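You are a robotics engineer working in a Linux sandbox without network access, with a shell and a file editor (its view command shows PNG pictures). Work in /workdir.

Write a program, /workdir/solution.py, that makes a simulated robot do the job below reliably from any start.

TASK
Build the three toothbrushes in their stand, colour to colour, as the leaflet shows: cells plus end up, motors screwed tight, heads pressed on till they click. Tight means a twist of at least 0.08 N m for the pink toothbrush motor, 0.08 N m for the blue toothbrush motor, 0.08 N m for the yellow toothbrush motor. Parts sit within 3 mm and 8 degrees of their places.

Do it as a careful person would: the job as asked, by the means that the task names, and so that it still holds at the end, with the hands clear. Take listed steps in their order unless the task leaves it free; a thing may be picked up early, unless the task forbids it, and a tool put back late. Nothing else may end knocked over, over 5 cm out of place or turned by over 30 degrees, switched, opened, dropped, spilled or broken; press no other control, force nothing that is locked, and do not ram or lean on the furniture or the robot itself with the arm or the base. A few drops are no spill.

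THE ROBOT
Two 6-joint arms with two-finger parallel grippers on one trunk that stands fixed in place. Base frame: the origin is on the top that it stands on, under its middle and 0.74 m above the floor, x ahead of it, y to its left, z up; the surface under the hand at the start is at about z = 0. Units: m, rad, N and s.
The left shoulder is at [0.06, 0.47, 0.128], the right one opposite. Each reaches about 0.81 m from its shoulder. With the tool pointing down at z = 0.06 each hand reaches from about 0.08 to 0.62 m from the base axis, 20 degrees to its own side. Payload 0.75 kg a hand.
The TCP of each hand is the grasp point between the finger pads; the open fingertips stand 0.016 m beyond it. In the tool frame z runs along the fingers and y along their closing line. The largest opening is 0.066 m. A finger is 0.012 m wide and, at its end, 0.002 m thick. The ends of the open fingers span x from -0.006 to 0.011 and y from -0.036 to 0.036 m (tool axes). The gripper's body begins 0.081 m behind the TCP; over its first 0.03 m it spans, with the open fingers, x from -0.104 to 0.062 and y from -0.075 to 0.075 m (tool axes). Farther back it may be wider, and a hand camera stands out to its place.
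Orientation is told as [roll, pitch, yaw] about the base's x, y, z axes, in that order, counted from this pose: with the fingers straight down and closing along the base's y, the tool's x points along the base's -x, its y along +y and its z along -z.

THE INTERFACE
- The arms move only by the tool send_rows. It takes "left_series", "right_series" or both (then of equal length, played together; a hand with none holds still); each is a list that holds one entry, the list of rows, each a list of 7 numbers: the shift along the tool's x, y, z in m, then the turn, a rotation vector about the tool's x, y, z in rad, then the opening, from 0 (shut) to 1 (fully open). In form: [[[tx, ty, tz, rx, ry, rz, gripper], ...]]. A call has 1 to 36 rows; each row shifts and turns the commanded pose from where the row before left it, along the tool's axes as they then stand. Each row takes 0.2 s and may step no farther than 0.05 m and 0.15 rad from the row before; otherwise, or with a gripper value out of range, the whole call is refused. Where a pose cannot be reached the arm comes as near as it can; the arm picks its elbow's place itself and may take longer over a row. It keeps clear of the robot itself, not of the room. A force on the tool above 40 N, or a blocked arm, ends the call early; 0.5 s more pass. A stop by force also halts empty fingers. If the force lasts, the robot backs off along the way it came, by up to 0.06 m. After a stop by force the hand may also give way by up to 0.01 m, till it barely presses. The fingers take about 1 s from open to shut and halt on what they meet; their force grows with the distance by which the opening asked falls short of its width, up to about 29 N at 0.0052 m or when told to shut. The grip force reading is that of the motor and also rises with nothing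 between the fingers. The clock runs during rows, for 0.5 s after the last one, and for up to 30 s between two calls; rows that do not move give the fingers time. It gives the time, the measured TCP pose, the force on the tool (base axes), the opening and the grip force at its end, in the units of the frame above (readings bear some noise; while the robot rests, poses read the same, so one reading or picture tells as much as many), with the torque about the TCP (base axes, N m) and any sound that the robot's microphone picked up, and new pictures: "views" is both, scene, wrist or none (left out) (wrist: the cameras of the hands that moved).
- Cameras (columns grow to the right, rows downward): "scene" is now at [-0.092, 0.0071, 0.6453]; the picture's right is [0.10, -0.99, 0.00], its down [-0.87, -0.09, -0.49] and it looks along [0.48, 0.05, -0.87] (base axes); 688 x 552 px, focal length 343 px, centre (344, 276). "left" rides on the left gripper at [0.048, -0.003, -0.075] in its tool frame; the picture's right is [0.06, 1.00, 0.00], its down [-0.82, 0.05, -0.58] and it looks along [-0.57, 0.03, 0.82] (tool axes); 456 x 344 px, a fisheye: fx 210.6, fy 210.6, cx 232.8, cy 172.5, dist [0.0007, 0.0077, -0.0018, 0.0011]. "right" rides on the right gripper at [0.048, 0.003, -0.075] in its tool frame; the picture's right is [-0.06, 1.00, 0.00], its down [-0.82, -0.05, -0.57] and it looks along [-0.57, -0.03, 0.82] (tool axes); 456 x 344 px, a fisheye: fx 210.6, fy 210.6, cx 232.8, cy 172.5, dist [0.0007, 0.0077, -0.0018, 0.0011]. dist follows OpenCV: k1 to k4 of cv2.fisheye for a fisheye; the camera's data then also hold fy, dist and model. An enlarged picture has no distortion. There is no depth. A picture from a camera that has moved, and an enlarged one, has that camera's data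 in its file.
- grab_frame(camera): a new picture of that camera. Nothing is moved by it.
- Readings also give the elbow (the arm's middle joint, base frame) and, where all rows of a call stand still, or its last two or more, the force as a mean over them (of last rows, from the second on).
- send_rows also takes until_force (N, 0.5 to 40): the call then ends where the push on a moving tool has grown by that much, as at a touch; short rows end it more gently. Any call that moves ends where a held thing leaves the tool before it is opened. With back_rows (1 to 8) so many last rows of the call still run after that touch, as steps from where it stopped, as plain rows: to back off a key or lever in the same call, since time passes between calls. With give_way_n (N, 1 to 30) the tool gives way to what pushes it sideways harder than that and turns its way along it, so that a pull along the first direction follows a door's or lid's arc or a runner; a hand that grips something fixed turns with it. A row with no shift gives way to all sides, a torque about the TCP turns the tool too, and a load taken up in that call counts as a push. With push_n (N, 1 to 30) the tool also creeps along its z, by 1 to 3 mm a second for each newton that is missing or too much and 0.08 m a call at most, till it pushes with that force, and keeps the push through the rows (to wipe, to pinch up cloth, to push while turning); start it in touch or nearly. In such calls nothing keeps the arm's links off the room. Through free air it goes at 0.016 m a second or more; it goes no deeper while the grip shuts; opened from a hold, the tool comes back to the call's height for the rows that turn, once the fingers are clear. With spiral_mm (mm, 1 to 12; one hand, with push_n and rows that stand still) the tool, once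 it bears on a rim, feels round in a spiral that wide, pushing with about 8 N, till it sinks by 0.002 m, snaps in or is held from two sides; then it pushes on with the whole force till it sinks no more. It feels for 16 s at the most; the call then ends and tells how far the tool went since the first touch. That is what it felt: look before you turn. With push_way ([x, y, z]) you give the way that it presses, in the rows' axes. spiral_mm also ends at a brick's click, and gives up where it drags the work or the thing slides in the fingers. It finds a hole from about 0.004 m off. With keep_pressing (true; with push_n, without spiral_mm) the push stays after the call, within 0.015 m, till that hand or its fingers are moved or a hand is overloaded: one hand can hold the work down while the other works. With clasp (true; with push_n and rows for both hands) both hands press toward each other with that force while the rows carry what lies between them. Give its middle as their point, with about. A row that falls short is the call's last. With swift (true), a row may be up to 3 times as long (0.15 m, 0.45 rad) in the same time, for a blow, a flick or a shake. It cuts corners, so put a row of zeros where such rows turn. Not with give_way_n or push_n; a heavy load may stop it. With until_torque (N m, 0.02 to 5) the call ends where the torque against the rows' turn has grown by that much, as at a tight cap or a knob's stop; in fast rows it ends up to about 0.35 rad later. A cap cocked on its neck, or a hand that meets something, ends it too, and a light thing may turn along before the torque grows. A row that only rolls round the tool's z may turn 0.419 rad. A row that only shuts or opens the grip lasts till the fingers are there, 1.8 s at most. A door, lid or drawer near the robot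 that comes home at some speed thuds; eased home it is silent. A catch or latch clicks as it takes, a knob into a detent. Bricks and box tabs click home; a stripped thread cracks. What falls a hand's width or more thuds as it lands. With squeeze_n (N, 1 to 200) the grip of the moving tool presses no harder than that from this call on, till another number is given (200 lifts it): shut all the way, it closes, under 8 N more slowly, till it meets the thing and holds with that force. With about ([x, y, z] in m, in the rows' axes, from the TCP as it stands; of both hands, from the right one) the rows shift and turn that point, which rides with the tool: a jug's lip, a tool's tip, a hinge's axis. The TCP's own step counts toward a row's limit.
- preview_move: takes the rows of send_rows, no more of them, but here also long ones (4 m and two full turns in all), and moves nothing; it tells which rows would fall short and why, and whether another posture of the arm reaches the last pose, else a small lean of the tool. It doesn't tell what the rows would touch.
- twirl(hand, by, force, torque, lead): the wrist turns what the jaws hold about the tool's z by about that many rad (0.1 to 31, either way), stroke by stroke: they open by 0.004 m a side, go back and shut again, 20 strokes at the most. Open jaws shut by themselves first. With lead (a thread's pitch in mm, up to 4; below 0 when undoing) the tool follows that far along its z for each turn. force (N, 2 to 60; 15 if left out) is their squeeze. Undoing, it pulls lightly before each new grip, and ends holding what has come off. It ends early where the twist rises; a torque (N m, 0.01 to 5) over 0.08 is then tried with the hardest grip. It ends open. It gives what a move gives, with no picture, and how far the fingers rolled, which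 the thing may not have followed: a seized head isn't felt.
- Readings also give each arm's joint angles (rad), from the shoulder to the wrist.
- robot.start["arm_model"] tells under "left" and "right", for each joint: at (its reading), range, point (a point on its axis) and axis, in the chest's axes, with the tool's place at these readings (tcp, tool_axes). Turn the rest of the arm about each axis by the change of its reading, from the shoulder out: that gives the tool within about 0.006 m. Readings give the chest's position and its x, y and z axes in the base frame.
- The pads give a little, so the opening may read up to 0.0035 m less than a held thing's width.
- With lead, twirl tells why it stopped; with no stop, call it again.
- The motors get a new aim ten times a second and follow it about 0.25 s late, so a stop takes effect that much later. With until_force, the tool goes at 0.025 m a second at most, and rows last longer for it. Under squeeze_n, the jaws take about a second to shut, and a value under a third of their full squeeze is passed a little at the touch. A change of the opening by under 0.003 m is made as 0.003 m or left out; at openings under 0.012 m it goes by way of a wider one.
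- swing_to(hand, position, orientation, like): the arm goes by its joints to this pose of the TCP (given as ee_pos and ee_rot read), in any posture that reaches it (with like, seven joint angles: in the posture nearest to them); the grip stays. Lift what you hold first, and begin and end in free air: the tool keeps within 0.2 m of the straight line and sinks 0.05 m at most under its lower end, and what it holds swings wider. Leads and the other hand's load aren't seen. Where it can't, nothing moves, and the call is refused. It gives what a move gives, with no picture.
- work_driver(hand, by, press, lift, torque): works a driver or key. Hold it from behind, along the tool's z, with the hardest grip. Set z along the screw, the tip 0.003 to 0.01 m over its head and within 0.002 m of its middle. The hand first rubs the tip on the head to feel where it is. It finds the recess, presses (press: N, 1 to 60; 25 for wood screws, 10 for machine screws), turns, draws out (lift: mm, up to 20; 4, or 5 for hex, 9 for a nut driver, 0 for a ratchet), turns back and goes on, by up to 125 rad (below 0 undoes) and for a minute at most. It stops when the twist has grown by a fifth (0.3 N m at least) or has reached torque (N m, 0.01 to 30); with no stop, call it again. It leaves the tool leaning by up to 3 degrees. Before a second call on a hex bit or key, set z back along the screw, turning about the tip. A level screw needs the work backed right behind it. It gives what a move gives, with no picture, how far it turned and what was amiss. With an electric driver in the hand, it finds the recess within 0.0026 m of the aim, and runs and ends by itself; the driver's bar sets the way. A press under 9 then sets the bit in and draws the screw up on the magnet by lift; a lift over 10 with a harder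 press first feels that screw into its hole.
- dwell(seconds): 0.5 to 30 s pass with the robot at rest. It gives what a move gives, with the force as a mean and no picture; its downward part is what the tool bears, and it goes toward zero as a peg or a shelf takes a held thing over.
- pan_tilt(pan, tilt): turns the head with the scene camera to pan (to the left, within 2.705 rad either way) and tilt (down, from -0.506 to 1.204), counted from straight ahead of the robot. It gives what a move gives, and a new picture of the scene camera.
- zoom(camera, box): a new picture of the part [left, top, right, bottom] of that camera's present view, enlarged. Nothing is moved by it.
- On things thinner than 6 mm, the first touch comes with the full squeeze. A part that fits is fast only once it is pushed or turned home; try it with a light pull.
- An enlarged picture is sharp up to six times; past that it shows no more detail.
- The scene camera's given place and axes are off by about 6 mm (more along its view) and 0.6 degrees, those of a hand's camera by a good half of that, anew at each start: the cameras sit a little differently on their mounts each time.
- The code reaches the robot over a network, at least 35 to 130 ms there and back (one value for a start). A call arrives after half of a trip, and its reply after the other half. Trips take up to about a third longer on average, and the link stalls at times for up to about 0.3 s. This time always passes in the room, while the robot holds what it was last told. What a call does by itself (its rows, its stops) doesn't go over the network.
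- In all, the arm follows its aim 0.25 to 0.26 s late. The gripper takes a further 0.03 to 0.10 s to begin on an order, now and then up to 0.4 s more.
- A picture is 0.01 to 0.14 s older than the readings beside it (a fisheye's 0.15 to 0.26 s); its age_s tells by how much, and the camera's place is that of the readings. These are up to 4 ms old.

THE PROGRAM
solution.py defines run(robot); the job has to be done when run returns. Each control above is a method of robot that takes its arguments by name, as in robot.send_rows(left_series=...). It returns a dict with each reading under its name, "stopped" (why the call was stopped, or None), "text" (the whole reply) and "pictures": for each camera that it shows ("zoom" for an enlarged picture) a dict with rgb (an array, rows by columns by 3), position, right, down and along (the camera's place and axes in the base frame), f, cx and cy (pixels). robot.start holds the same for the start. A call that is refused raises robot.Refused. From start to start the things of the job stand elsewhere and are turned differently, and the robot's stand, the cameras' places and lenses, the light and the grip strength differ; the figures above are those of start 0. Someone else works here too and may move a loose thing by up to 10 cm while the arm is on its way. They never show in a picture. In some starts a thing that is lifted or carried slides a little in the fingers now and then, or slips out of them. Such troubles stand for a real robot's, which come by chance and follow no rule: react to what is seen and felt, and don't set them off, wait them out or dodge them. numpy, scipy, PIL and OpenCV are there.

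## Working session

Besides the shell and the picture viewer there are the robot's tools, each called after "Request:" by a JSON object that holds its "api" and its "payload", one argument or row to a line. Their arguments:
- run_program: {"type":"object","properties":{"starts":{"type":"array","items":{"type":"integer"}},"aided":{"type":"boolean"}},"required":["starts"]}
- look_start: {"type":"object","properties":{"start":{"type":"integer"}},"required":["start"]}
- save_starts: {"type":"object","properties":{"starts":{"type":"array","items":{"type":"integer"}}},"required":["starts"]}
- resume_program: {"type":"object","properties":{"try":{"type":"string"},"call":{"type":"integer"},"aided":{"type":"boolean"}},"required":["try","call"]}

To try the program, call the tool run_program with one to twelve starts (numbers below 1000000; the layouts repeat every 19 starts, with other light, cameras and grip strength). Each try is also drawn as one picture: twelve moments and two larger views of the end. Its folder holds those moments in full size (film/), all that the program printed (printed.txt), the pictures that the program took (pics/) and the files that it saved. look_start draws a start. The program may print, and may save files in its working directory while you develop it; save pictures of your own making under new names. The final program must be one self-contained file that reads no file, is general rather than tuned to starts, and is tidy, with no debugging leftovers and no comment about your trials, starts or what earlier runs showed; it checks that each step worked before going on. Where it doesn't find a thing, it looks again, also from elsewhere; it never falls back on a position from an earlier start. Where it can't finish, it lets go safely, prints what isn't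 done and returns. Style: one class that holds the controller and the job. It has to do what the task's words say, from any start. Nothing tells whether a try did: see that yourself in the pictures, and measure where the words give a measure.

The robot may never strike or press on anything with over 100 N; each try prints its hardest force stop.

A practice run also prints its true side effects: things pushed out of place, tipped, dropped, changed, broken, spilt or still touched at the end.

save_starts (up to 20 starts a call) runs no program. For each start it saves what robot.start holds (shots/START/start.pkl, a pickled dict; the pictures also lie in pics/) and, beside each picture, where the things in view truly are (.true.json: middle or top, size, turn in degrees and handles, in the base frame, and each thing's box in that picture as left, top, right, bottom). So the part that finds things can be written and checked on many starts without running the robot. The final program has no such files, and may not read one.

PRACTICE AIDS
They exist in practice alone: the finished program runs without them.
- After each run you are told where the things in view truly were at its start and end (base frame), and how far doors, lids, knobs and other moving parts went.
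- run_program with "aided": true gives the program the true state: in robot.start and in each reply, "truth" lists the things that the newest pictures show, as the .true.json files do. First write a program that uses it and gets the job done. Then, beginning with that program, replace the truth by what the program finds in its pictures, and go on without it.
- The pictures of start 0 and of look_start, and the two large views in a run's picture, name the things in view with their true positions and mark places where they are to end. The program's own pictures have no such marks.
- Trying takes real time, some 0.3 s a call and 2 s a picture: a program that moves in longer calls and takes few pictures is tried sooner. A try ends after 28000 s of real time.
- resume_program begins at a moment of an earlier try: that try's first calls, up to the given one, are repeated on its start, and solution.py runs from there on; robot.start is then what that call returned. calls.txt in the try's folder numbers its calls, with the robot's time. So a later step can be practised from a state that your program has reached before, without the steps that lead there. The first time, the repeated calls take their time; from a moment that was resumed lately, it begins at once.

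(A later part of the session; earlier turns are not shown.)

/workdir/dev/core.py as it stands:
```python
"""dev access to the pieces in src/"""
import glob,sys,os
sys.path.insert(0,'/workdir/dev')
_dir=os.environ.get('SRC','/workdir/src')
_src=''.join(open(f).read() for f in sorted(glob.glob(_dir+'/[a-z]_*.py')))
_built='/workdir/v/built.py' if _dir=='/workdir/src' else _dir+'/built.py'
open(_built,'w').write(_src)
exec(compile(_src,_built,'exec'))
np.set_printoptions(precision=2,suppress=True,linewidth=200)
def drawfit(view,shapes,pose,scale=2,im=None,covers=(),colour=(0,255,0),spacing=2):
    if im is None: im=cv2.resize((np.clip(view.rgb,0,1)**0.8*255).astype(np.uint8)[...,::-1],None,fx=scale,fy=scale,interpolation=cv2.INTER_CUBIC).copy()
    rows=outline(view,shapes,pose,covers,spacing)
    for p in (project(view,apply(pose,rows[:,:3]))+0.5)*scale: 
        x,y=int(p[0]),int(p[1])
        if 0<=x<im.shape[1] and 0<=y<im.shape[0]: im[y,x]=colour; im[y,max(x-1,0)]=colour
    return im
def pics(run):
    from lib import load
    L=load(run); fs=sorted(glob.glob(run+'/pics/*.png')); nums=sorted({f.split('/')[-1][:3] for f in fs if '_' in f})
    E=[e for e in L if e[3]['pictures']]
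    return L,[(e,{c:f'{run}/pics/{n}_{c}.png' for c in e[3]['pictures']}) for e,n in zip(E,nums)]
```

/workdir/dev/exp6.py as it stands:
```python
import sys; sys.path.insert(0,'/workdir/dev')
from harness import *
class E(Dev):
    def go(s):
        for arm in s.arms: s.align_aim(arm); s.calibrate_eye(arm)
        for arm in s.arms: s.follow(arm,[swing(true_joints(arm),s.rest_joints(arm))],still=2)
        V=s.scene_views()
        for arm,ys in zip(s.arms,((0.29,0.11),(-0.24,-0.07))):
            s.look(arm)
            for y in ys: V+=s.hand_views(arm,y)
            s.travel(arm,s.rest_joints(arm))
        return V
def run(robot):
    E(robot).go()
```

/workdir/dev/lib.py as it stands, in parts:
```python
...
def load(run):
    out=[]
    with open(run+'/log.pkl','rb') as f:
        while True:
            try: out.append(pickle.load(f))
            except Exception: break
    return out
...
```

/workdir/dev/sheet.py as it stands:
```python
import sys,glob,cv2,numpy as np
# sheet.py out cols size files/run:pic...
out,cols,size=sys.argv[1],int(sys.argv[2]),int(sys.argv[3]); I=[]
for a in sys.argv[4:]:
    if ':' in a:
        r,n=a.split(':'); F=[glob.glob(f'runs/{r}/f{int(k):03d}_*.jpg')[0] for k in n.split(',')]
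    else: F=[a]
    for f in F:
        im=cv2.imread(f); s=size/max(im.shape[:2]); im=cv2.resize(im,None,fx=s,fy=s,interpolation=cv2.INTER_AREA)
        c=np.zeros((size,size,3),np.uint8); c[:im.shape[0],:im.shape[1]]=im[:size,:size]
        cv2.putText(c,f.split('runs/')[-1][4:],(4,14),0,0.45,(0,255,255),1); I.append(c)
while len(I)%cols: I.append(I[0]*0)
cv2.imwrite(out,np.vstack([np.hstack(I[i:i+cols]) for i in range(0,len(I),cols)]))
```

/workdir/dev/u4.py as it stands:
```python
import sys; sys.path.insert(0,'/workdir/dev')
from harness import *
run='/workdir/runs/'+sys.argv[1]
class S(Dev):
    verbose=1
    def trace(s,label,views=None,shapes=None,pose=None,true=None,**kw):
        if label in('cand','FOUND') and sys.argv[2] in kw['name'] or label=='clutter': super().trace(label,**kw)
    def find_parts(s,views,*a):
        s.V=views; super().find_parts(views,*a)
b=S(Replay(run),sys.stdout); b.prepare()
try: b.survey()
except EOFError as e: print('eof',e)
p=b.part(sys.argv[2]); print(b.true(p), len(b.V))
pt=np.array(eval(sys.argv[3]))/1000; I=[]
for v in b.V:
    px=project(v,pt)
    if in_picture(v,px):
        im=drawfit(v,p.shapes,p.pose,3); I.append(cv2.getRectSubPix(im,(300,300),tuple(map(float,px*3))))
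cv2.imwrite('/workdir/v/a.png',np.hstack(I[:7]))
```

View /workdir/v/a.png

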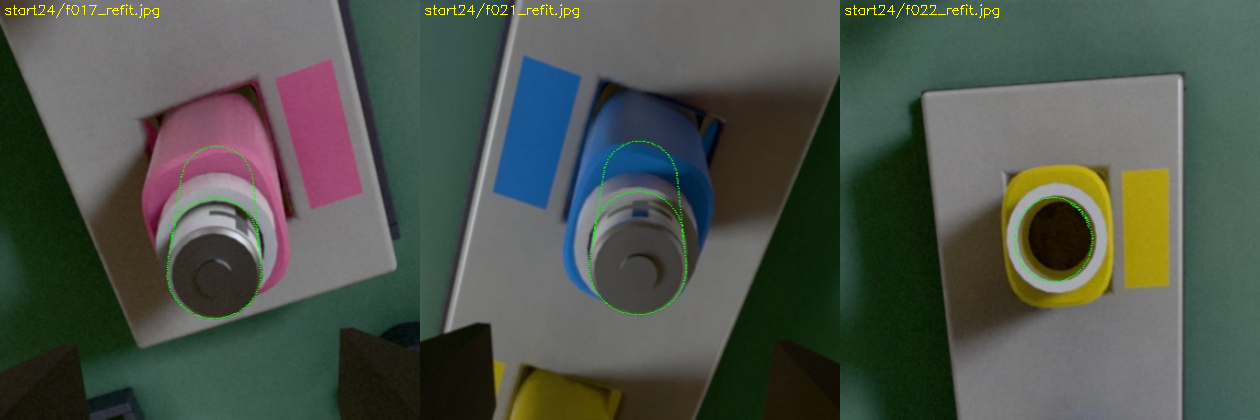

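```bash
cd /workdir; export OMP_NUM_THREADS=1; python3 - <<'E'
import sys; sys.path.insert(0,'/workdir/dev')
from harness import *
L=load('/workdir/runs/029_start24')
T=L[0][3]['truth']
B=[t for t in T if 'pink bristled' in t['name']]
for t in T: print(t['name'],t['centre'],t.get('yaw'),t.get('tilt'))
E
cat dev/q2.py
```

```text
pink toothbrush handle [0.243, 0.055, 0.049] -180.0 0
toothbrush dry cell [0.089, -0.114, 0.039] -177.0 0
pink name ring [0.058, -0.123, 0.004] -145.0 0
blue toothbrush handle [0.341, 0.228, 0.035] -18.0 0
toothbrush dry cell [0.186, 0.166, 0.039] 57.0 0
blue name ring [0.076, -0.27, 0.004] 25.0 0
yellow toothbrush handle [0.241, 0.105, 0.049] -90.0 0
toothbrush dry cell [0.114, 0.231, 0.039] -69.0 0
yellow name ring [0.117, -0.257, 0.018] 101.0 0
pink toothbrush motor [0.096, -0.215, 0.027] -159.0 90
pink bristled brush head [0.179, -0.221, 0.052] -90.0 0
blue toothbrush motor [0.213, -0.169, 0.026] 172.0 90
blue bristled brush head [0.179, -0.277, 0.052] -90.0 0
yellow toothbrush motor [0.241, -0.221, 0.055] -90.0 0
yellow bristled brush head [0.179, -0.165, 0.052] -90.0 0
toothbrush leaflet [0.391, -0.03, 0.133] -90.0 0
from exp6 import *
import io
def survey_run(s): return sorted(glob.glob(f'/workdir/runs/01[789]_start{s}'))[-1]
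def truths(R):
    T={}
    for e in R.L.values():
        for t in e[3].get('truth',[]): T[(t['name'],tuple(np.round(t['centre'],2)))]=t
    T=list(T.values()); hd=[t for t in T if 'pink bristled' in t['name']][0]['centre']; return T,frame((hd[0]+0.002,hd[1]+0.191,0))
def compare(b,T,B):
    out=[]
    for p in b.parts:
        if p.pose is None: out.append(f'{p.name}:MISSING'); continue
        c=apply(p.pose,[-0.002*(p.kind=='head'),0,p.form.length/2]); C=[t for t in T if t['name'].endswith(p.kind) and (p.kind=='cell' or t['name'].startswith(COLOUR_NAMES[p.colour]))]
        t=min(C,key=lambda t:norm(apply(inverse(B),t['centre'])-c)); d=(c-apply(inverse(B),t['centre']))*1000; tilt=np.degrees(np.arccos(p.pose[2,2])); dt=tilt-t['tilt']
        if p.kind=='ring' and t['tilt']==180: dt=tilt
        sp=0
        if p.kind in('handle','head') and t['tilt']==0: per=180 if p.kind=='handle' else 360; sp=(np.degrees(np.arctan2(p.pose[1,0],p.pose[0,0]))-t['yaw']-90+per/2)%per-per/2
        if norm(d)>2.5 or abs(dt)>5 or abs(sp)>12: out.append(f'{p.name}:d{d.round()} tilt{dt:.0f} spin{sp:.0f}')
    return out
def getviews(s):
    V,T,B,st=pickle.load(open(f'/workdir/v/views_{s}.pkl','rb')); st["clicked"]=False
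    for v in V: v.rgb=v.rgb.astype(np.float32)
    return V,T,B,st
if __name__=='__main__':
  os.chdir('/workdir/v')
  for s in map(int,sys.argv[1:]):
    V,T,B,st=getviews(s); log=io.StringIO(); b=E(Replay(survey_run(s)),log,st); b.parts=[make_part(p.kind,p.colour) for p in b.parts]; t0=time.process_time()
    weigh_colours(V)
    b.find_surroundings(V); t1=time.process_time()
    b.find_parts(V,b.parts,lattice(np.arange(-0.25,0.26,0.004),np.arange(-0.45,0.5,0.004)))
    open(f'q2_{s}.txt','w').write(log.getvalue()); print(s,f'{t1-t0:.1f}s {time.process_time()-t1:.1f}s',*compare(b,T,B),flush=True)
    pickle.dump({k:v for k,v in b.__dict__.items() if k not in('robot','log','live','cpu0','last')},open(f'state_{s}.pkl','wb'))
    continue
    ims=[]
    for v in V:
        sc=1 if v.dist is None else 1.5; im=None
        for p in b.parts:
            if p.pose is not None: im=drawfit(v,p.shapes,p.pose,sc,im,[(BOARD,np.eye(4))],spacing=2)
        ims.append(im)
    from sheet import sheet; sheet(ims,f'q2_{s}.jpg',4,480,400)
```

```bash
cd /workdir; export OMP_NUM_THREADS=1; python3 dev/u4.py 029_start24 "dry cell" 5,196,39 | cut -c1-150 | tail -50
```

```text
  27.8 #34 clutter at=[ 160. -475.] r=41.999996
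  27.8 #34 clutter at=[  70. -365.] r=40.984497
  27.8 #34 clutter at=[ 110. -465.] r=38.9845
  27.8 #34 cand name=dry cell hits=53.7 share=0.511 at=[-91.6 -84.3  14.1] axis=[-0.  0.  1.]
  27.8 #34 cand name=dry cell hits=41.8 share=0.406 at=[-66.9 260.7  14.4] axis=[-0.  0.  1.]
  27.8 #34 cand name=dry cell hits=32.8 share=0.267 at=[-100.8  -68.     5.4] axis=[ 0.5 -0.8  0.3]
  27.8 #34 cand name=dry cell hits=53.7 share=0.511 at=[-91.6 -84.3  14.1] axis=[-0.  0.  1.]
  27.8 #34 FOUND name=dry cell hits=53.7 share=0.511 least=0.5
  27.8 #34 cand name=dry cell hits=41.8 share=0.406 at=[-66.9 260.7  14.4] axis=[-0.  0.  1.]
  27.8 #34 cand name=dry cell hits=32.8 share=0.267 at=[-100.8  -68.     5.4] axis=[ 0.5 -0.8  0.3]
  27.8 #34 cand name=dry cell hits=41.8 share=0.406 at=[-66.9 260.7  14.4] axis=[-0.  0.  1.]
  27.8 #34 cand name=dry cell hits=41.8 share=0.406 at=[-66.9 260.7  14.4] axis=[-0.  0.  1.]
  27.8 #34 FOUND name=dry cell hits=41.8 share=0.406 least=0.32
  66.8 #58 clutter at=[ 135. -440.] r=70.9845
  66.8 #58 clutter at=[  80. -395.] r=60.0
  66.8 #58 cand name=dry cell hits=74.7 share=0.479 at=[-91.7 -84.2  14.3] axis=[-0. -0.  1.]
  66.8 #58 cand name=dry cell hits=60.6 share=0.386 at=[-66.8 260.6  14.1] axis=[-0.  0.  1.]
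  66.8 #58 cand name=dry cell hits=74.7 share=0.479 at=[-91.7 -84.2  14.3] axis=[-0. -0.  1.]
  66.8 #58 cand name=dry cell hits=60.6 share=0.386 at=[-66.8 260.6  14.1] axis=[-0.  0.  1.]
  66.8 #58 cand name=dry cell hits=74.7 share=0.479 at=[-91.7 -84.2  14.3] axis=[-0. -0.  1.]
  66.8 #58 FOUND name=dry cell hits=74.7 share=0.479 least=0.42
  66.8 #58 cand name=dry cell hits=60.6 share=0.386 at=[-66.8 260.6  14.1] axis=[-0.  0.  1.]
  66.8 #58 cand name=dry cell hits=60.6 share=0.386 at=[-66.8 260.6  14.1] axis=[-0.  0.  1.]
  66.8 #58 FOUND name=dry cell hits=60.6 share=0.386 least=0.32
[-92. -84.  39.]y-177.0t0 21
```

View /workdir/v/a.png

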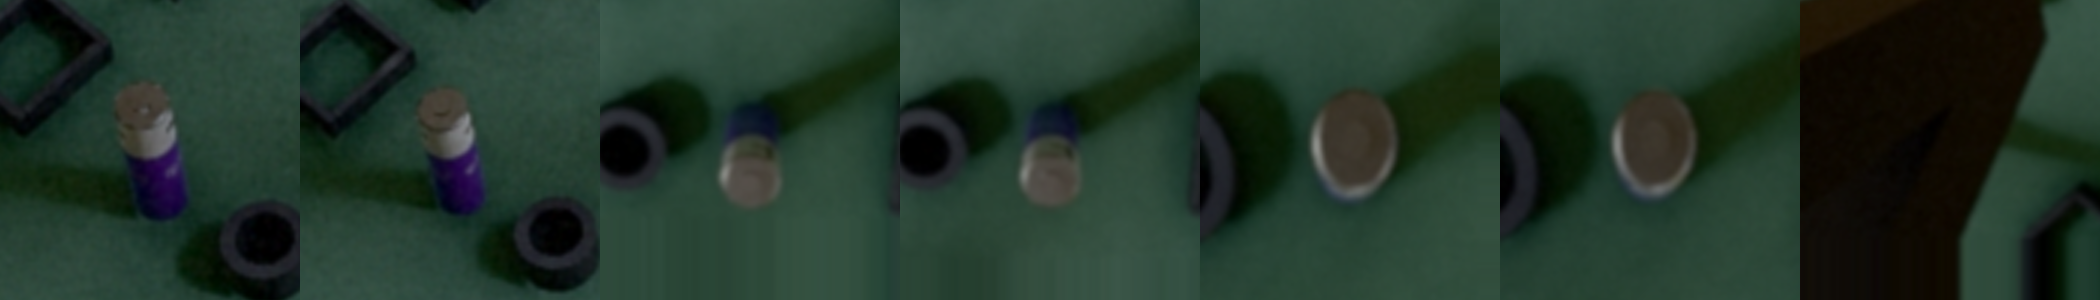

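```bash
cd /workdir; export OMP_NUM_THREADS=1; grep -h -E "refit part=dry cell" runs/029_*/trace.txt | awk '{print $7}' | sed 's/share=//' | sort -n | tr '\n' ' '; echo; for r in runs/029_*; do grep -E "refit part=dry cell" $r/trace.txt | awk -v r=$r '{split($7,a,"="); if (a[2]<0.5) print r, $1, $6, $7, $NF}'; done; grep -E "FOUND name=dry" runs/029_*/trace.txt | awk '{print $7}' | sed 's/share=//' | sort -n | tr '\n' ' '; cat dev/fb.py; cat dev/collect.py; ls v/fits | head -30; ls v/views_* | wc -l
```

```text
0.354 0.357 0.388 0.433 0.434 0.456 0.471 0.478 0.485 0.503 0.509 0.518 0.523 0.538 0.548 0.549 0.553 0.553 0.554 0.557 0.562 0.562 0.565 0.572 0.592 0.602 0.604 0.607 0.617 0.625 0.632 0.637 0.637 0.639 0.64 0.641 0.642 0.649 0.65 0.651 0.653 0.66 0.667 0.668 0.682 0.683 0.686 0.692 0.695 0.699 0.705 0.708 0.709 0.709 0.714 0.719 0.725 0.726 0.73 0.73 0.755 0.756 0.757 0.758 0.761 0.761 0.762 0.764 0.772 0.773 0.777 0.787 0.788 0.79 0.796 0.799 0.805 0.807 0.809 0.835 0.837 0.865 0.871 0.901 0.909 
runs/029_start24 388.4 hits=53.5 share=0.354 pic=18
runs/029_start24 425.2 hits=26.4 share=0.433 pic=22
runs/029_start25 227.8 hits=56 share=0.357 pic=12
runs/029_start25 304.9 hits=57.4 share=0.388 pic=20
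runs/029_start26 286.5 hits=24.3 share=0.485 pic=25
runs/029_start27 191.4 hits=23.5 share=0.434 pic=13
runs/029_start27 236.4 hits=84.6 share=0.478 pic=18
runs/029_start33 246.5 hits=71.1 share=0.471 pic=20
runs/029_start36 291.9 hits=65.7 share=0.456 pic=29
hits=111 hits=111 hits=112 hits=114 hits=115 hits=120 hits=121 hits=123 hits=144 hits=33.8 hits=34.2 hits=41.8 hits=44.1 hits=45.5 hits=46.6 hits=51.2 hits=51.5 hits=51.5 hits=53.7 hits=59.2 hits=59.6 hits=59.9 hits=60.6 hits=63.4 hits=64.6 hits=64.8 hits=65.7 hits=69.8 hits=70.9 hits=71.3 hits=71.7 hits=72.9 hits=74.2 hits=74.6 hits=74.7 hits=75.5 hits=79.4 hits=80.2 hits=81.8 hits=85.5 hits=86.7 hits=88.8 hits=90.8 hits=92.4 hits=98.3 """fit bench"""
import sys; sys.path.insert(0,'/workdir/dev')
from core import *
import pickle
def cases(pat='*'):
    for f in sorted(glob.glob(f'/workdir/v/fits/{pat}.pkl')):
        for c in pickle.load(open(f,'rb')):
            c=Record(**c); c.run=f.split('/')[-1][:-4]; yield c
def open_case(c):
    v=dict(c.view); v['rgb']=cv2.imdecode(v['rgb'],1).astype(np.float32)/200; c.views=[Record(**v)]
    b=ToothbrushBuilder.__new__(ToothbrushBuilder); b.parts=[]
    for k,col,pose,pocket in c.parts:
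        p=make_part(k,col); p.pose=pose; p.pocket=pocket; b.parts.append(p)
    b.trace=lambda *a,**k: b.log.append(k); b.log=[]; b.fixtures=fixed_obstacles()
    return b,b.parts[c.index]
def err(c,part,pose):
    m=apply(pose,part.form.length/2*Z)
    if not c.truth: return np.full(3,np.nan),None
    t=min(c.truth,key=lambda t:norm(t['mid']-m)); return (m-t['mid'])*1000,t
def kind(c): return c.parts[c.index][0]
"""replay a run with the code it was made with (SRC=...) and keep the inputs of all part fits"""
import sys; sys.path.insert(0,'/workdir/dev')
from harness import *
import copy
run=sys.argv[1]; OUT=[]
def pack(v):
    d=dict(v.__dict__); d['rgb']=cv2.imencode('.png',np.clip(v.rgb*200,0,255).round().astype(np.uint8))[1]; d.pop('evidence',0); return copy.deepcopy(d)
class C(Dev):
    def trace(s,*a,**k): pass
    def keep(s,what,views,part,**kw):
        C_=[t for t in s.truth if t['name'].endswith(part.kind) and (part.kind=='cell' or t['name'].startswith(COLOUR_NAMES[part.colour]))]
        tr=[dict(mid=apply(inverse(s.B),t['centre']),yaw=t['yaw'],tilt=t['tilt']) for t in C_] if hasattr(s,'B') else []
        OUT.append(dict(what=what,t=s.t,view=pack(views[-1]),index=[p is part for p in s.parts].index(True),truth=tr,
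            parts=[(p.kind,p.colour,None if p.pose is None else p.pose.copy(),p.pocket) for p in s.parts],caller=sys._getframe(2).f_code.co_name,**kw))
    def refit(s,part,views,spread,least=0.45):
        s.keep('refit',views,part); return super().refit(part,views,spread,least)
    def fit_stack(s,views,pocket,lift=0.0):
        A=[a for a in s.arms if a.load]
        s.keep('stack',views,s.stack(pocket)[-1],pocket=pocket,lift=lift,held=A and A[0].load.part.kind,foot=A and foot_slopes(A[0])[0]); return super().fit_stack(views,pocket,lift)
    def measure_load(s,arm,views):
        s.keep('load',views,arm.load.part,tool=tool_pose(arm),held=arm.load.pose.copy()); return super().measure_load(arm,views)
    def advance(s):
        if s.t>1900 or s.__dict__.get('nt',0)>3: raise EOFError('dev cap')
        super().advance()
    def clear_hands(s):
        s.nt=s.__dict__.get('nt',0)+1; super().clear_hands()
b=C(Replay('/workdir/runs/'+run),open('/dev/null','w'))
try: b.build()
except EOFError as e: print(run,'end',e)
print(run,b.t,len(OUT))
os.makedirs('/workdir/v/fits',exist_ok=True); pickle.dump(OUT,open(f'/workdir/v/fits/{run}.pkl','wb'))
027_start0.pkl
027_start1.pkl
027_start11.pkl
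027_start12.pkl
027_start13.pkl
027_start15.pkl
027_start17.pkl
027_start18.pkl
027_start2.pkl
027_start4.pkl
027_start5.pkl
027_start6.pkl
19
```

```bash
cd /workdir; python3 dev/sheet.py v/a.png 4 400 029_start24:18 029_start25:12,20 029_start27:13,18 029_start33:20 029_start36:29 029_start26:25
```

```text
(no output)
```

View /workdir/v/a.png

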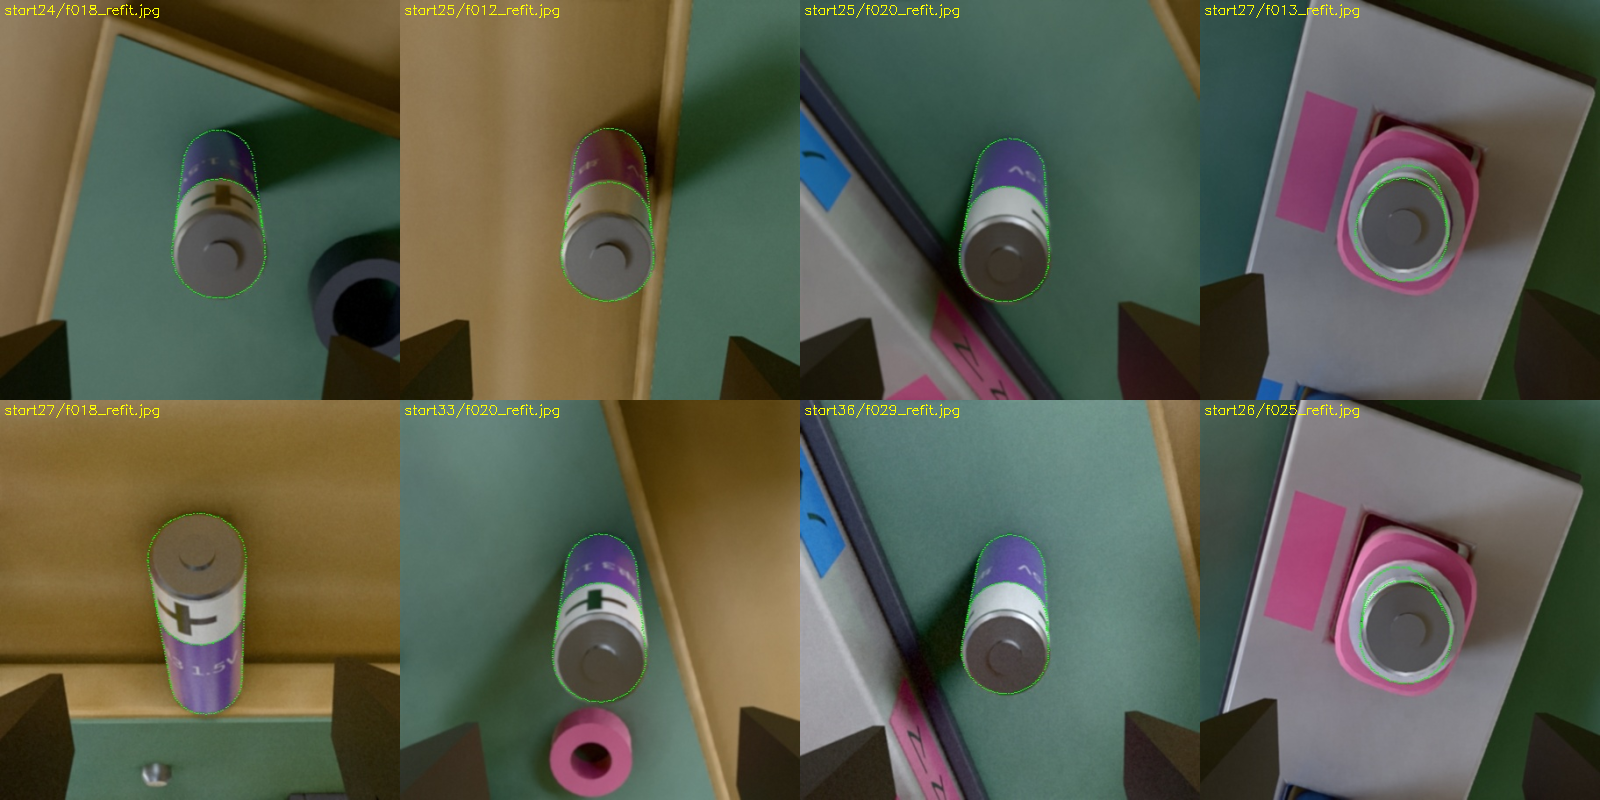

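```bash
cd /workdir; for r in 25 30 27 29 20; do echo "== $r"; grep -E "TROUBLE|SHORT|PREVIEW|MOVE part=[a-z]+ ring|FOUND name=[a-z]+ ring|refit part=[a-z]+ ring" runs/029_start$r/trace.txt | sed -E 's/ +/ /g; s/ d=\[[^]]*\]//' | cut -c1-150 | grep -v "FOUND" ; done
```

```text
== 25
 46.9 #35 MOVE part=pink ring arm=right cost=7.69 lean=90 w=18 pocket=None goal=[-63.2 117.2 23. ]
 66.2 #39 refit part=pink ring hits=66.4 share=0.527 mid=[-107.6 15.8 8. ] spin=173 tilt=90.9 true=[-109. 16. 8.]y-98.0t90 pic=1
1003.7 #480 MOVE part=yellow ring arm=right cost=0.764 lean=0 w=18 pocket=2 goal=[ 0. -62. 149.]
1003.7 #481 PREVIEW room=[ 6.3 21.4 17.1] barred=False
1012.6 #484 refit part=yellow ring hits=107 share=0.725 mid=[-115. -246. 3.9] spin=-9.09e-05 tilt=0.198 true=[-115. -246. 4.]y146.0t180 pic=57
1036.8 #506 refit part=yellow ring hits=57.7 share=0.577 mid=[ 0.7 -62.5 150.3] spin=0.0609 tilt=0.317 true=[ 0. -62. 151.]y43.0t180 pic=60
1038.2 #507 MOVE part=blue ring arm=right cost=1.15 lean=12 w=18 pocket=1 goal=[ 0. 0. 149.]
1045.4 #510 refit part=blue ring hits=120 share=0.813 mid=[-108.2 -194.6 3.9] spin=-0.000866 tilt=0.428 true=[-108. -194. 4.]y86.0t0 pic=61
1073.2 #533 refit part=blue ring hits=70 share=0.778 mid=[ 0.3 0.6 150.4] spin=0.0378 tilt=0.252 true=[ 0. 1. 151.]y33.0t0 pic=64
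1074.6 #534 TROUBLE why=no ring is found within reach
1114.0 #567 MOVE part=pink ring arm=right cost=9.58 lean=72 w=18 pocket=None goal=[-122.2 -77.2 9. ]
1129.6 #571 refit part=pink ring hits=74.9 share=0.539 mid=[-109.3 15.6 8.4] spin=-16 tilt=89.9 true=[-109. 16. 8.]y-98.0t90 pic=65
1131.1 #572 MOVE part=pink ring arm=right cost=10.7 lean=90 w=18 pocket=None goal=[-157.2 -117.2 9. ]
1137.2 #575 refit part=pink ring hits=69.3 share=0.533 mid=[-108.8 15.2 8.9] spin=-4.13 tilt=90 true=[-109. 16. 8.]y-98.0t90 pic=66
1168.3 #611 MOVE part=pink ring arm=right cost=10.1 lean=72 w=18 pocket=None goal=[-122.2 -77.2 9. ]
1174.5 #614 refit part=pink ring hits=77.8 share=0.568 mid=[-109.3 15.7 8.4] spin=163 tilt=90 true=[-109. 16. 8.]y-98.0t90 pic=67
1176.0 #615 MOVE part=pink ring arm=right cost=12.7 lean=90 w=18 pocket=None goal=[-157.2 -117.2 9. ]
1182.0 #618 refit part=pink ring hits=68.6 share=0.54 mid=[-109.2 15.8 8. ] spin=-7.16 tilt=89.9 true=[-109. 16. 8.]y-98.0t90 pic=68
1183.5 #619 TROUBLE why=no ring is found within reach
1224.8 #652 MOVE part=pink ring arm=right cost=10.1 lean=72 w=18 pocket=None goal=[-122.2 -77.2 9. ]
1240.5 #656 refit part=pink ring hits=80.2 share=0.586 mid=[-109.3 15.5 8.5] spin=175 tilt=90.1 true=[-109. 16. 8.]y-98.0t90 pic=69
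1242.0 #657 MOVE part=pink ring arm=right cost=12.6 lean=90 w=18 pocket=None goal=[-157.2 -117.2 9. ]
1248.4 #660 refit part=pink ring hits=67.6 share=0.524 mid=[-108.9 15.1 8.9] spin=176 tilt=90 true=[-109. 16. 8.]y-98.0t90 pic=70
1277.8 #693 MOVE part=pink ring arm=right cost=10.7 lean=72 w=18 pocket=None goal=[-122.2 -77.2 9. ]
1284.3 #696 refit part=pink ring hits=77.6 share=0.567 mid=[-109.4 15.7 8.4] spin=173 tilt=90.1 true=[-109. 16. 8.]y-98.0t90 pic=71
1285.8 #697 TROUBLE why=no ring is found within reach
1329.2 #730 MOVE part=pink ring arm=right cost=10.5 lean=72 w=18 pocket=None goal=[-122.2 -77.2 9. ]
1344.8 #734 refit part=pink ring hits=76.9 share=0.561 mid=[-109.2 15.4 8.5] spin=-37.4 tilt=90 true=[-109. 16. 8.]y-98.0t90 pic=72
1346.3 #735 TROUBLE why=no ring is found within reach
== 30
 84.9 #61 SHORT lag=[ 20.8 11.4 46.4 -2.5 -63.4 20.2] q=[1.5 0.6 1.2 0.2 1.3 1.5]
 85.7 #62 TROUBLE why=the left arm falls short of its aim
 246.9 #172 PREVIEW room=[-2.9 0.5 3. ] barred=False
 262.8 #178 PREVIEW room=[-8.9 -7.9 -2.6] barred=False
1101.8 #539 MOVE part=blue ring arm=right cost=0.775 lean=8.54e-07 w=18 pocket=1 goal=[ 0. 0. 149.]
1110.9 #542 refit part=blue ring hits=117 share=0.738 mid=[ 122.2 -268.2 3.9] spin=0.000842 tilt=0.435 true=[ 122. -268. 4.]y-71.0t180 pic=64
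1136.1 #566 refit part=blue ring hits=67.6 share=0.768 mid=[ 1. 0.3 150.7] spin=-0.00372 tilt=0.379 true=[ 0. 1. 151.]y167.0t180 pic=67
1137.6 #567 MOVE part=pink ring arm=right cost=0.968 lean=8.54e-07 w=18 pocket=0 goal=[ 0. 62. 149.]
1145.2 #570 refit part=pink ring hits=147 share=0.914 mid=[-159.6 -168. 3.9] spin=0.000333 tilt=0.281 true=[-160. -168. 4.]y73.0t0 pic=68
1170.6 #593 refit part=pink ring hits=98.5 share=0.724 mid=[ 0.2 62.6 151. ] spin=-0.0326 tilt=0.226 true=[ 0. 63. 151.]y70.0t0 pic=71
1172.0 #594 MOVE part=yellow ring arm=right cost=4.67 lean=12 w=18 pocket=2 goal=[ 0. -62. 149.]
1172.0 #595 PREVIEW room=[-27.7 -16.1 -15.1] barred=False
1178.4 #598 refit part=yellow ring hits=142 share=0.909 mid=[ -24.7 -287.7 3.9] spin=0.000266 tilt=0.264 true=[ -25. -289. 4.]y-29.0t0 pic=72
1179.9 #599 MOVE part=yellow ring arm=right cost=5.87 lean=12 w=18 pocket=2 goal=[ 0. -62. 149.]
1179.9 #600 PREVIEW room=[-29.7 -18.2 -17.1] barred=True
1182.1 #601 TROUBLE why=no ring is found within reach
1222.2 #634 MOVE part=yellow ring arm=right cost=7.19 lean=12 w=18 pocket=2 goal=[ 0. -62. 149.]
1222.2 #635 PREVIEW room=[-39.7 -26. -27.1] barred=True
1224.6 #636 TROUBLE why=no ring is found within reach
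1258.2 #667 TROUBLE why=no ring is found within reach
== 27
 266.4 #221 PREVIEW room=[13. 25.2 23.8] barred=False
 876.1 #443 MOVE part=pink ring arm=right cost=0.54 lean=8.54e-07 w=18 pocket=0 goal=[ 0. 62. 149.]
 883.5 #446 refit part=pink ring hits=0 share=0 mid=[-145.3 -172.3 4.1] spin=1.32e-05 tilt=0.053 true=[-130. -103. 4.]y-111.0t0 pic=55
 885.0 #447 MOVE part=pink ring arm=right cost=0.691 lean=0 w=18 pocket=0 goal=[ 0. 62. 149.]
 890.7 #450 refit part=pink ring hits=141 share=0.906 mid=[-129.8 -102.9 3.9] spin=-0.000227 tilt=0.232 true=[-130. -103. 4.]y-111.0t0 pic=56
 914.0 #471 refit part=pink ring hits=85.4 share=0.672 mid=[ 0.1 62.6 150.7] spin=0.427 tilt=0.216 true=[ 0. 62. 151.]y177.0t0 pic=59
 915.2 #472 MOVE part=yellow ring arm=right cost=1.01 lean=0 w=18 pocket=2 goal=[ 0. -62. 149.]
 920.5 #475 refit part=yellow ring hits=0 share=0 mid=[ 57. -193.3 17.6] spin=1.19e-06 tilt=0.0185 true=[-107. -237. 8.]y-90.0t90 pic=60
 920.5 #475 TROUBLE why=the yellow ring is not where it was
 966.7 #508 MOVE part=blue ring arm=right cost=1.13 lean=0 w=18 pocket=1 goal=[ 0. 0. 149.]
 971.5 #511 refit part=blue ring hits=136 share=0.875 mid=[ -9.1 -277.3 17.9] spin=-4.44e-05 tilt=0.136 true=[ -9. -278. 18.]y166.0t0 pic=61
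 992.0 #533 refit part=blue ring hits=68.7 share=0.563 mid=[ 0.1 -0.4 150.2] spin=-0.324 tilt=0.158 true=[ 0. -1. 151.]y166.0t0 pic=64
 993.3 #534 TROUBLE why=no ring is found within reach
1035.8 #567 MOVE part=yellow ring arm=right cost=8.46 lean=90 w=8 pocket=None goal=[-204. -160. 9.]
1035.8 #568 PREVIEW room=[-34.1 -15.3 -23.7] barred=True
1040.6 #569 TROUBLE why=no ring is found within reach
1079.3 #600 MOVE part=yellow ring arm=right cost=1.81 lean=47 w=18 pocket=2 goal=[ 0. -62. 149.]
1083.9 #603 refit part=yellow ring hits=131 share=0.849 mid=[-107.2 -236.3 8.3] spin=180 tilt=90 true=[-107. -237. 8.]y-90.0t90 pic=65
1085.2 #604 MOVE part=yellow ring arm=right cost=3.62 lean=105 w=18 pocket=None goal=[-157.2 -197.2 9. ]
1096.6 #607 refit part=yellow ring hits=89.6 share=0.964 mid=[-106.9 -237.2 7.2] spin=-0.442 tilt=89.5 true=[-107. -237. 8.]y-90.0t90 pic=66
1114.8 #624 refit part=yellow ring hits=90.5 share=0.963 mid=[-160.2 -201.3 7.9] spin=-135 tilt=89.2 true=[-161. -201. 8.]y135.0t90 pic=68
1116.0 #625 MOVE part=yellow ring arm=right cost=1.91 lean=47 w=18 pocket=2 goal=[ 0. -62. 149.]
1116.0 #626 PREVIEW room=[12.9 14.7 20.5] barred=False
1120.5 #629 refit part=yellow ring hits=127 share=0.822 mid=[-158.5 -200.6 7.4] spin=-135 tilt=89.6 true=[-161. -201. 8.]y135.0t90 pic=69
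1142.4 #649 refit part=yellow ring hits=71.5 share=0.586 mid=[ 0.5 -62. 150.1] spin=0.782 tilt=0.178 true=[ 0. -62. 151.]y97.0t180 pic=72
== 29
 322.8 #268 PREVIEW room=[ 1.8 6.1 12.1] barred=False
 945.5 #492 MOVE part=pink ring arm=left cost=0.555 lean=0 w=18 pocket=0 goal=[ 0. 62. 149.]
 962.4 #497 refit part=pink ring hits=108 share=0.693 mid=[-126.3 139.8 3.9] spin=0.0002 tilt=0.213 true=[-126. 140. 4.]y103.0t0 pic=63
 989.2 #520 refit part=pink ring hits=54.6 share=0.52 mid=[ 1.2 62.4 150.3] spin=0.359 tilt=0.488 true=[ 0. 63. 151.]y167.0t0 pic=66
 990.6 #521 MOVE part=blue ring arm=right cost=1.61 lean=0 w=18 pocket=1 goal=[ 0. 0. 149.]
 990.6 #522 PREVIEW room=[ 6.1 21.5 17. ] barred=False
 999.7 #526 refit part=blue ring hits=130 share=0.843 mid=[ -2.7 -293.2 3.9] spin=3.53e-05 tilt=0.169 true=[ -3. -294. 4.]y0.0t0 pic=67
1021.4 #547 refit part=blue ring hits=64.1 share=0.616 mid=[ 0.3 -0.3 150.2] spin=-0.114 tilt=0.143 true=[ 0. 0. 151.]y-15.0t0 pic=70
1022.8 #548 MOVE part=yellow ring arm=right cost=7.67 lean=135 w=18 pocket=None goal=[-204. -160. 9.]
1022.8 #549 PREVIEW room=[-37.1 -21.9 -24.3] barred=False
1034.9 #553 refit part=yellow ring hits=141 share=0.919 mid=[ -87.8 -269.9 18. ] spin=1.2 tilt=178 true=[ -88. -270. 18.]y-178.0t0 pic=71
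1036.3 #554 MOVE part=yellow ring arm=right cost=8.42 lean=135 w=18 pocket=None goal=[-204. -160. 9.]
1036.3 #555 PREVIEW room=[ 2.3 23.7 9.5] barred=False
1041.9 #558 refit part=yellow ring hits=141 share=0.905 mid=[ -87.3 -270. 17.5] spin=1.2 tilt=180 true=[ -88. -270. 18.]y-178.0t0 pic=72
1043.3 #559 TROUBLE why=no ring is found within reach
1085.6 #592 MOVE part=yellow ring arm=right cost=9.3 lean=135 w=18 pocket=None goal=[-204. -160. 9.]
1085.6 #593 PREVIEW room=[-30.6 -14.4 -18.3] barred=True
1090.2 #594 MOVE part=yellow ring arm=right cost=9.98 lean=135 w=18 pocket=None goal=[-204. -160. 9.]
1090.2 #595 PREVIEW room=[-26.2 -10.5 -13. ] barred=True
1094.2 #596 TROUBLE why=no ring is found within reach
1125.5 #627 MOVE part=yellow ring arm=right cost=1.29 lean=12 w=18 pocket=2 goal=[ 0. -62. 149.]
1130.2 #630 refit part=yellow ring hits=146 share=0.945 mid=[ -87.9 -269.8 17.9] spin=0.00217 tilt=0.723 true=[ -88. -270. 18.]y-178.0t0 pic=73
1150.6 #650 refit part=yellow ring hits=82.6 share=0.786 mid=[ 0.2 -61.6 150.6] spin=-0.144 tilt=0.179 true=[ 0. -61. 151.]y172.0t0 pic=76
== 20
 399.0 #254 PREVIEW room=[-20. 6.5 -11.2] barred=True
 405.0 #256 PREVIEW room=[-31.7 -3.6 -20.5] barred=True
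 411.0 #258 PREVIEW room=[-12.8 13.5 -4.4] barred=False
 429.7 #271 PREVIEW room=[-26.7 1.1 -15.7] barred=False
 447.7 #281 SHORT lag=[-18.6 31.3 52.7 -13.1 -74.5 1.3] q=[ 1.1 -0.2 2.5 -0.2 1.3 2.8]
 448.6 #282 TROUBLE why=the left arm falls short of its aim
 534.6 #345 PREVIEW room=[-16.4 6.4 -5.4] barred=False
1296.9 #644 MOVE part=blue ring arm=right cost=1.36 lean=12 w=18 pocket=1 goal=[ 0. 0. 149.]
1307.7 #647 refit part=blue ring hits=127 share=0.845 mid=[ -48.1 -224.4 17.9] spin=-0.00099 tilt=0.465 true=[ -48. -224. 18.]y-77.0t0 pic=71
1338.9 #673 refit part=blue ring hits=80.3 share=0.812 mid=[ -0. 0. 150.3] spin=0.192 tilt=0.0183 true=[ -1. 0. 151.]y9.0t0 pic=74
1340.4 #674 MOVE part=pink ring arm=left cost=2.02 lean=0 w=18 pocket=0 goal=[ 0. 62. 149.]
1354.1 #678 refit part=pink ring hits=127 share=0.858 mid=[-88.5 -78. 17.9] spin=0.00014 tilt=0.204 true=[-89. -78. 18.]y31.0t0 pic=75
1385.3 #703 refit part=pink ring hits=58.7 share=0.592 mid=[ 1. 62.2 150.6] spin=0.308 tilt=0.367 true=[ 0. 62. 151.]y-1.0t0 pic=78
1386.7 #704 MOVE part=yellow ring arm=right cost=3.37 lean=0 w=18 pocket=2 goal=[ 0. -62. 149.]
1396.3 #708 refit part=yellow ring hits=133 share=0.865 mid=[ 104.5 -238.3 3.9] spin=-0.000101 tilt=0.324 true=[ 105. -238. 4.]y-109.0t0 pic=79
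1422.7 #732 refit part=yellow ring hits=62.2 share=0.506 mid=[ 0. -62.4 150.4] spin=-0.0622 tilt=0.146 true=[ -1. -63. 151.]y144.0t0 pic=82
```

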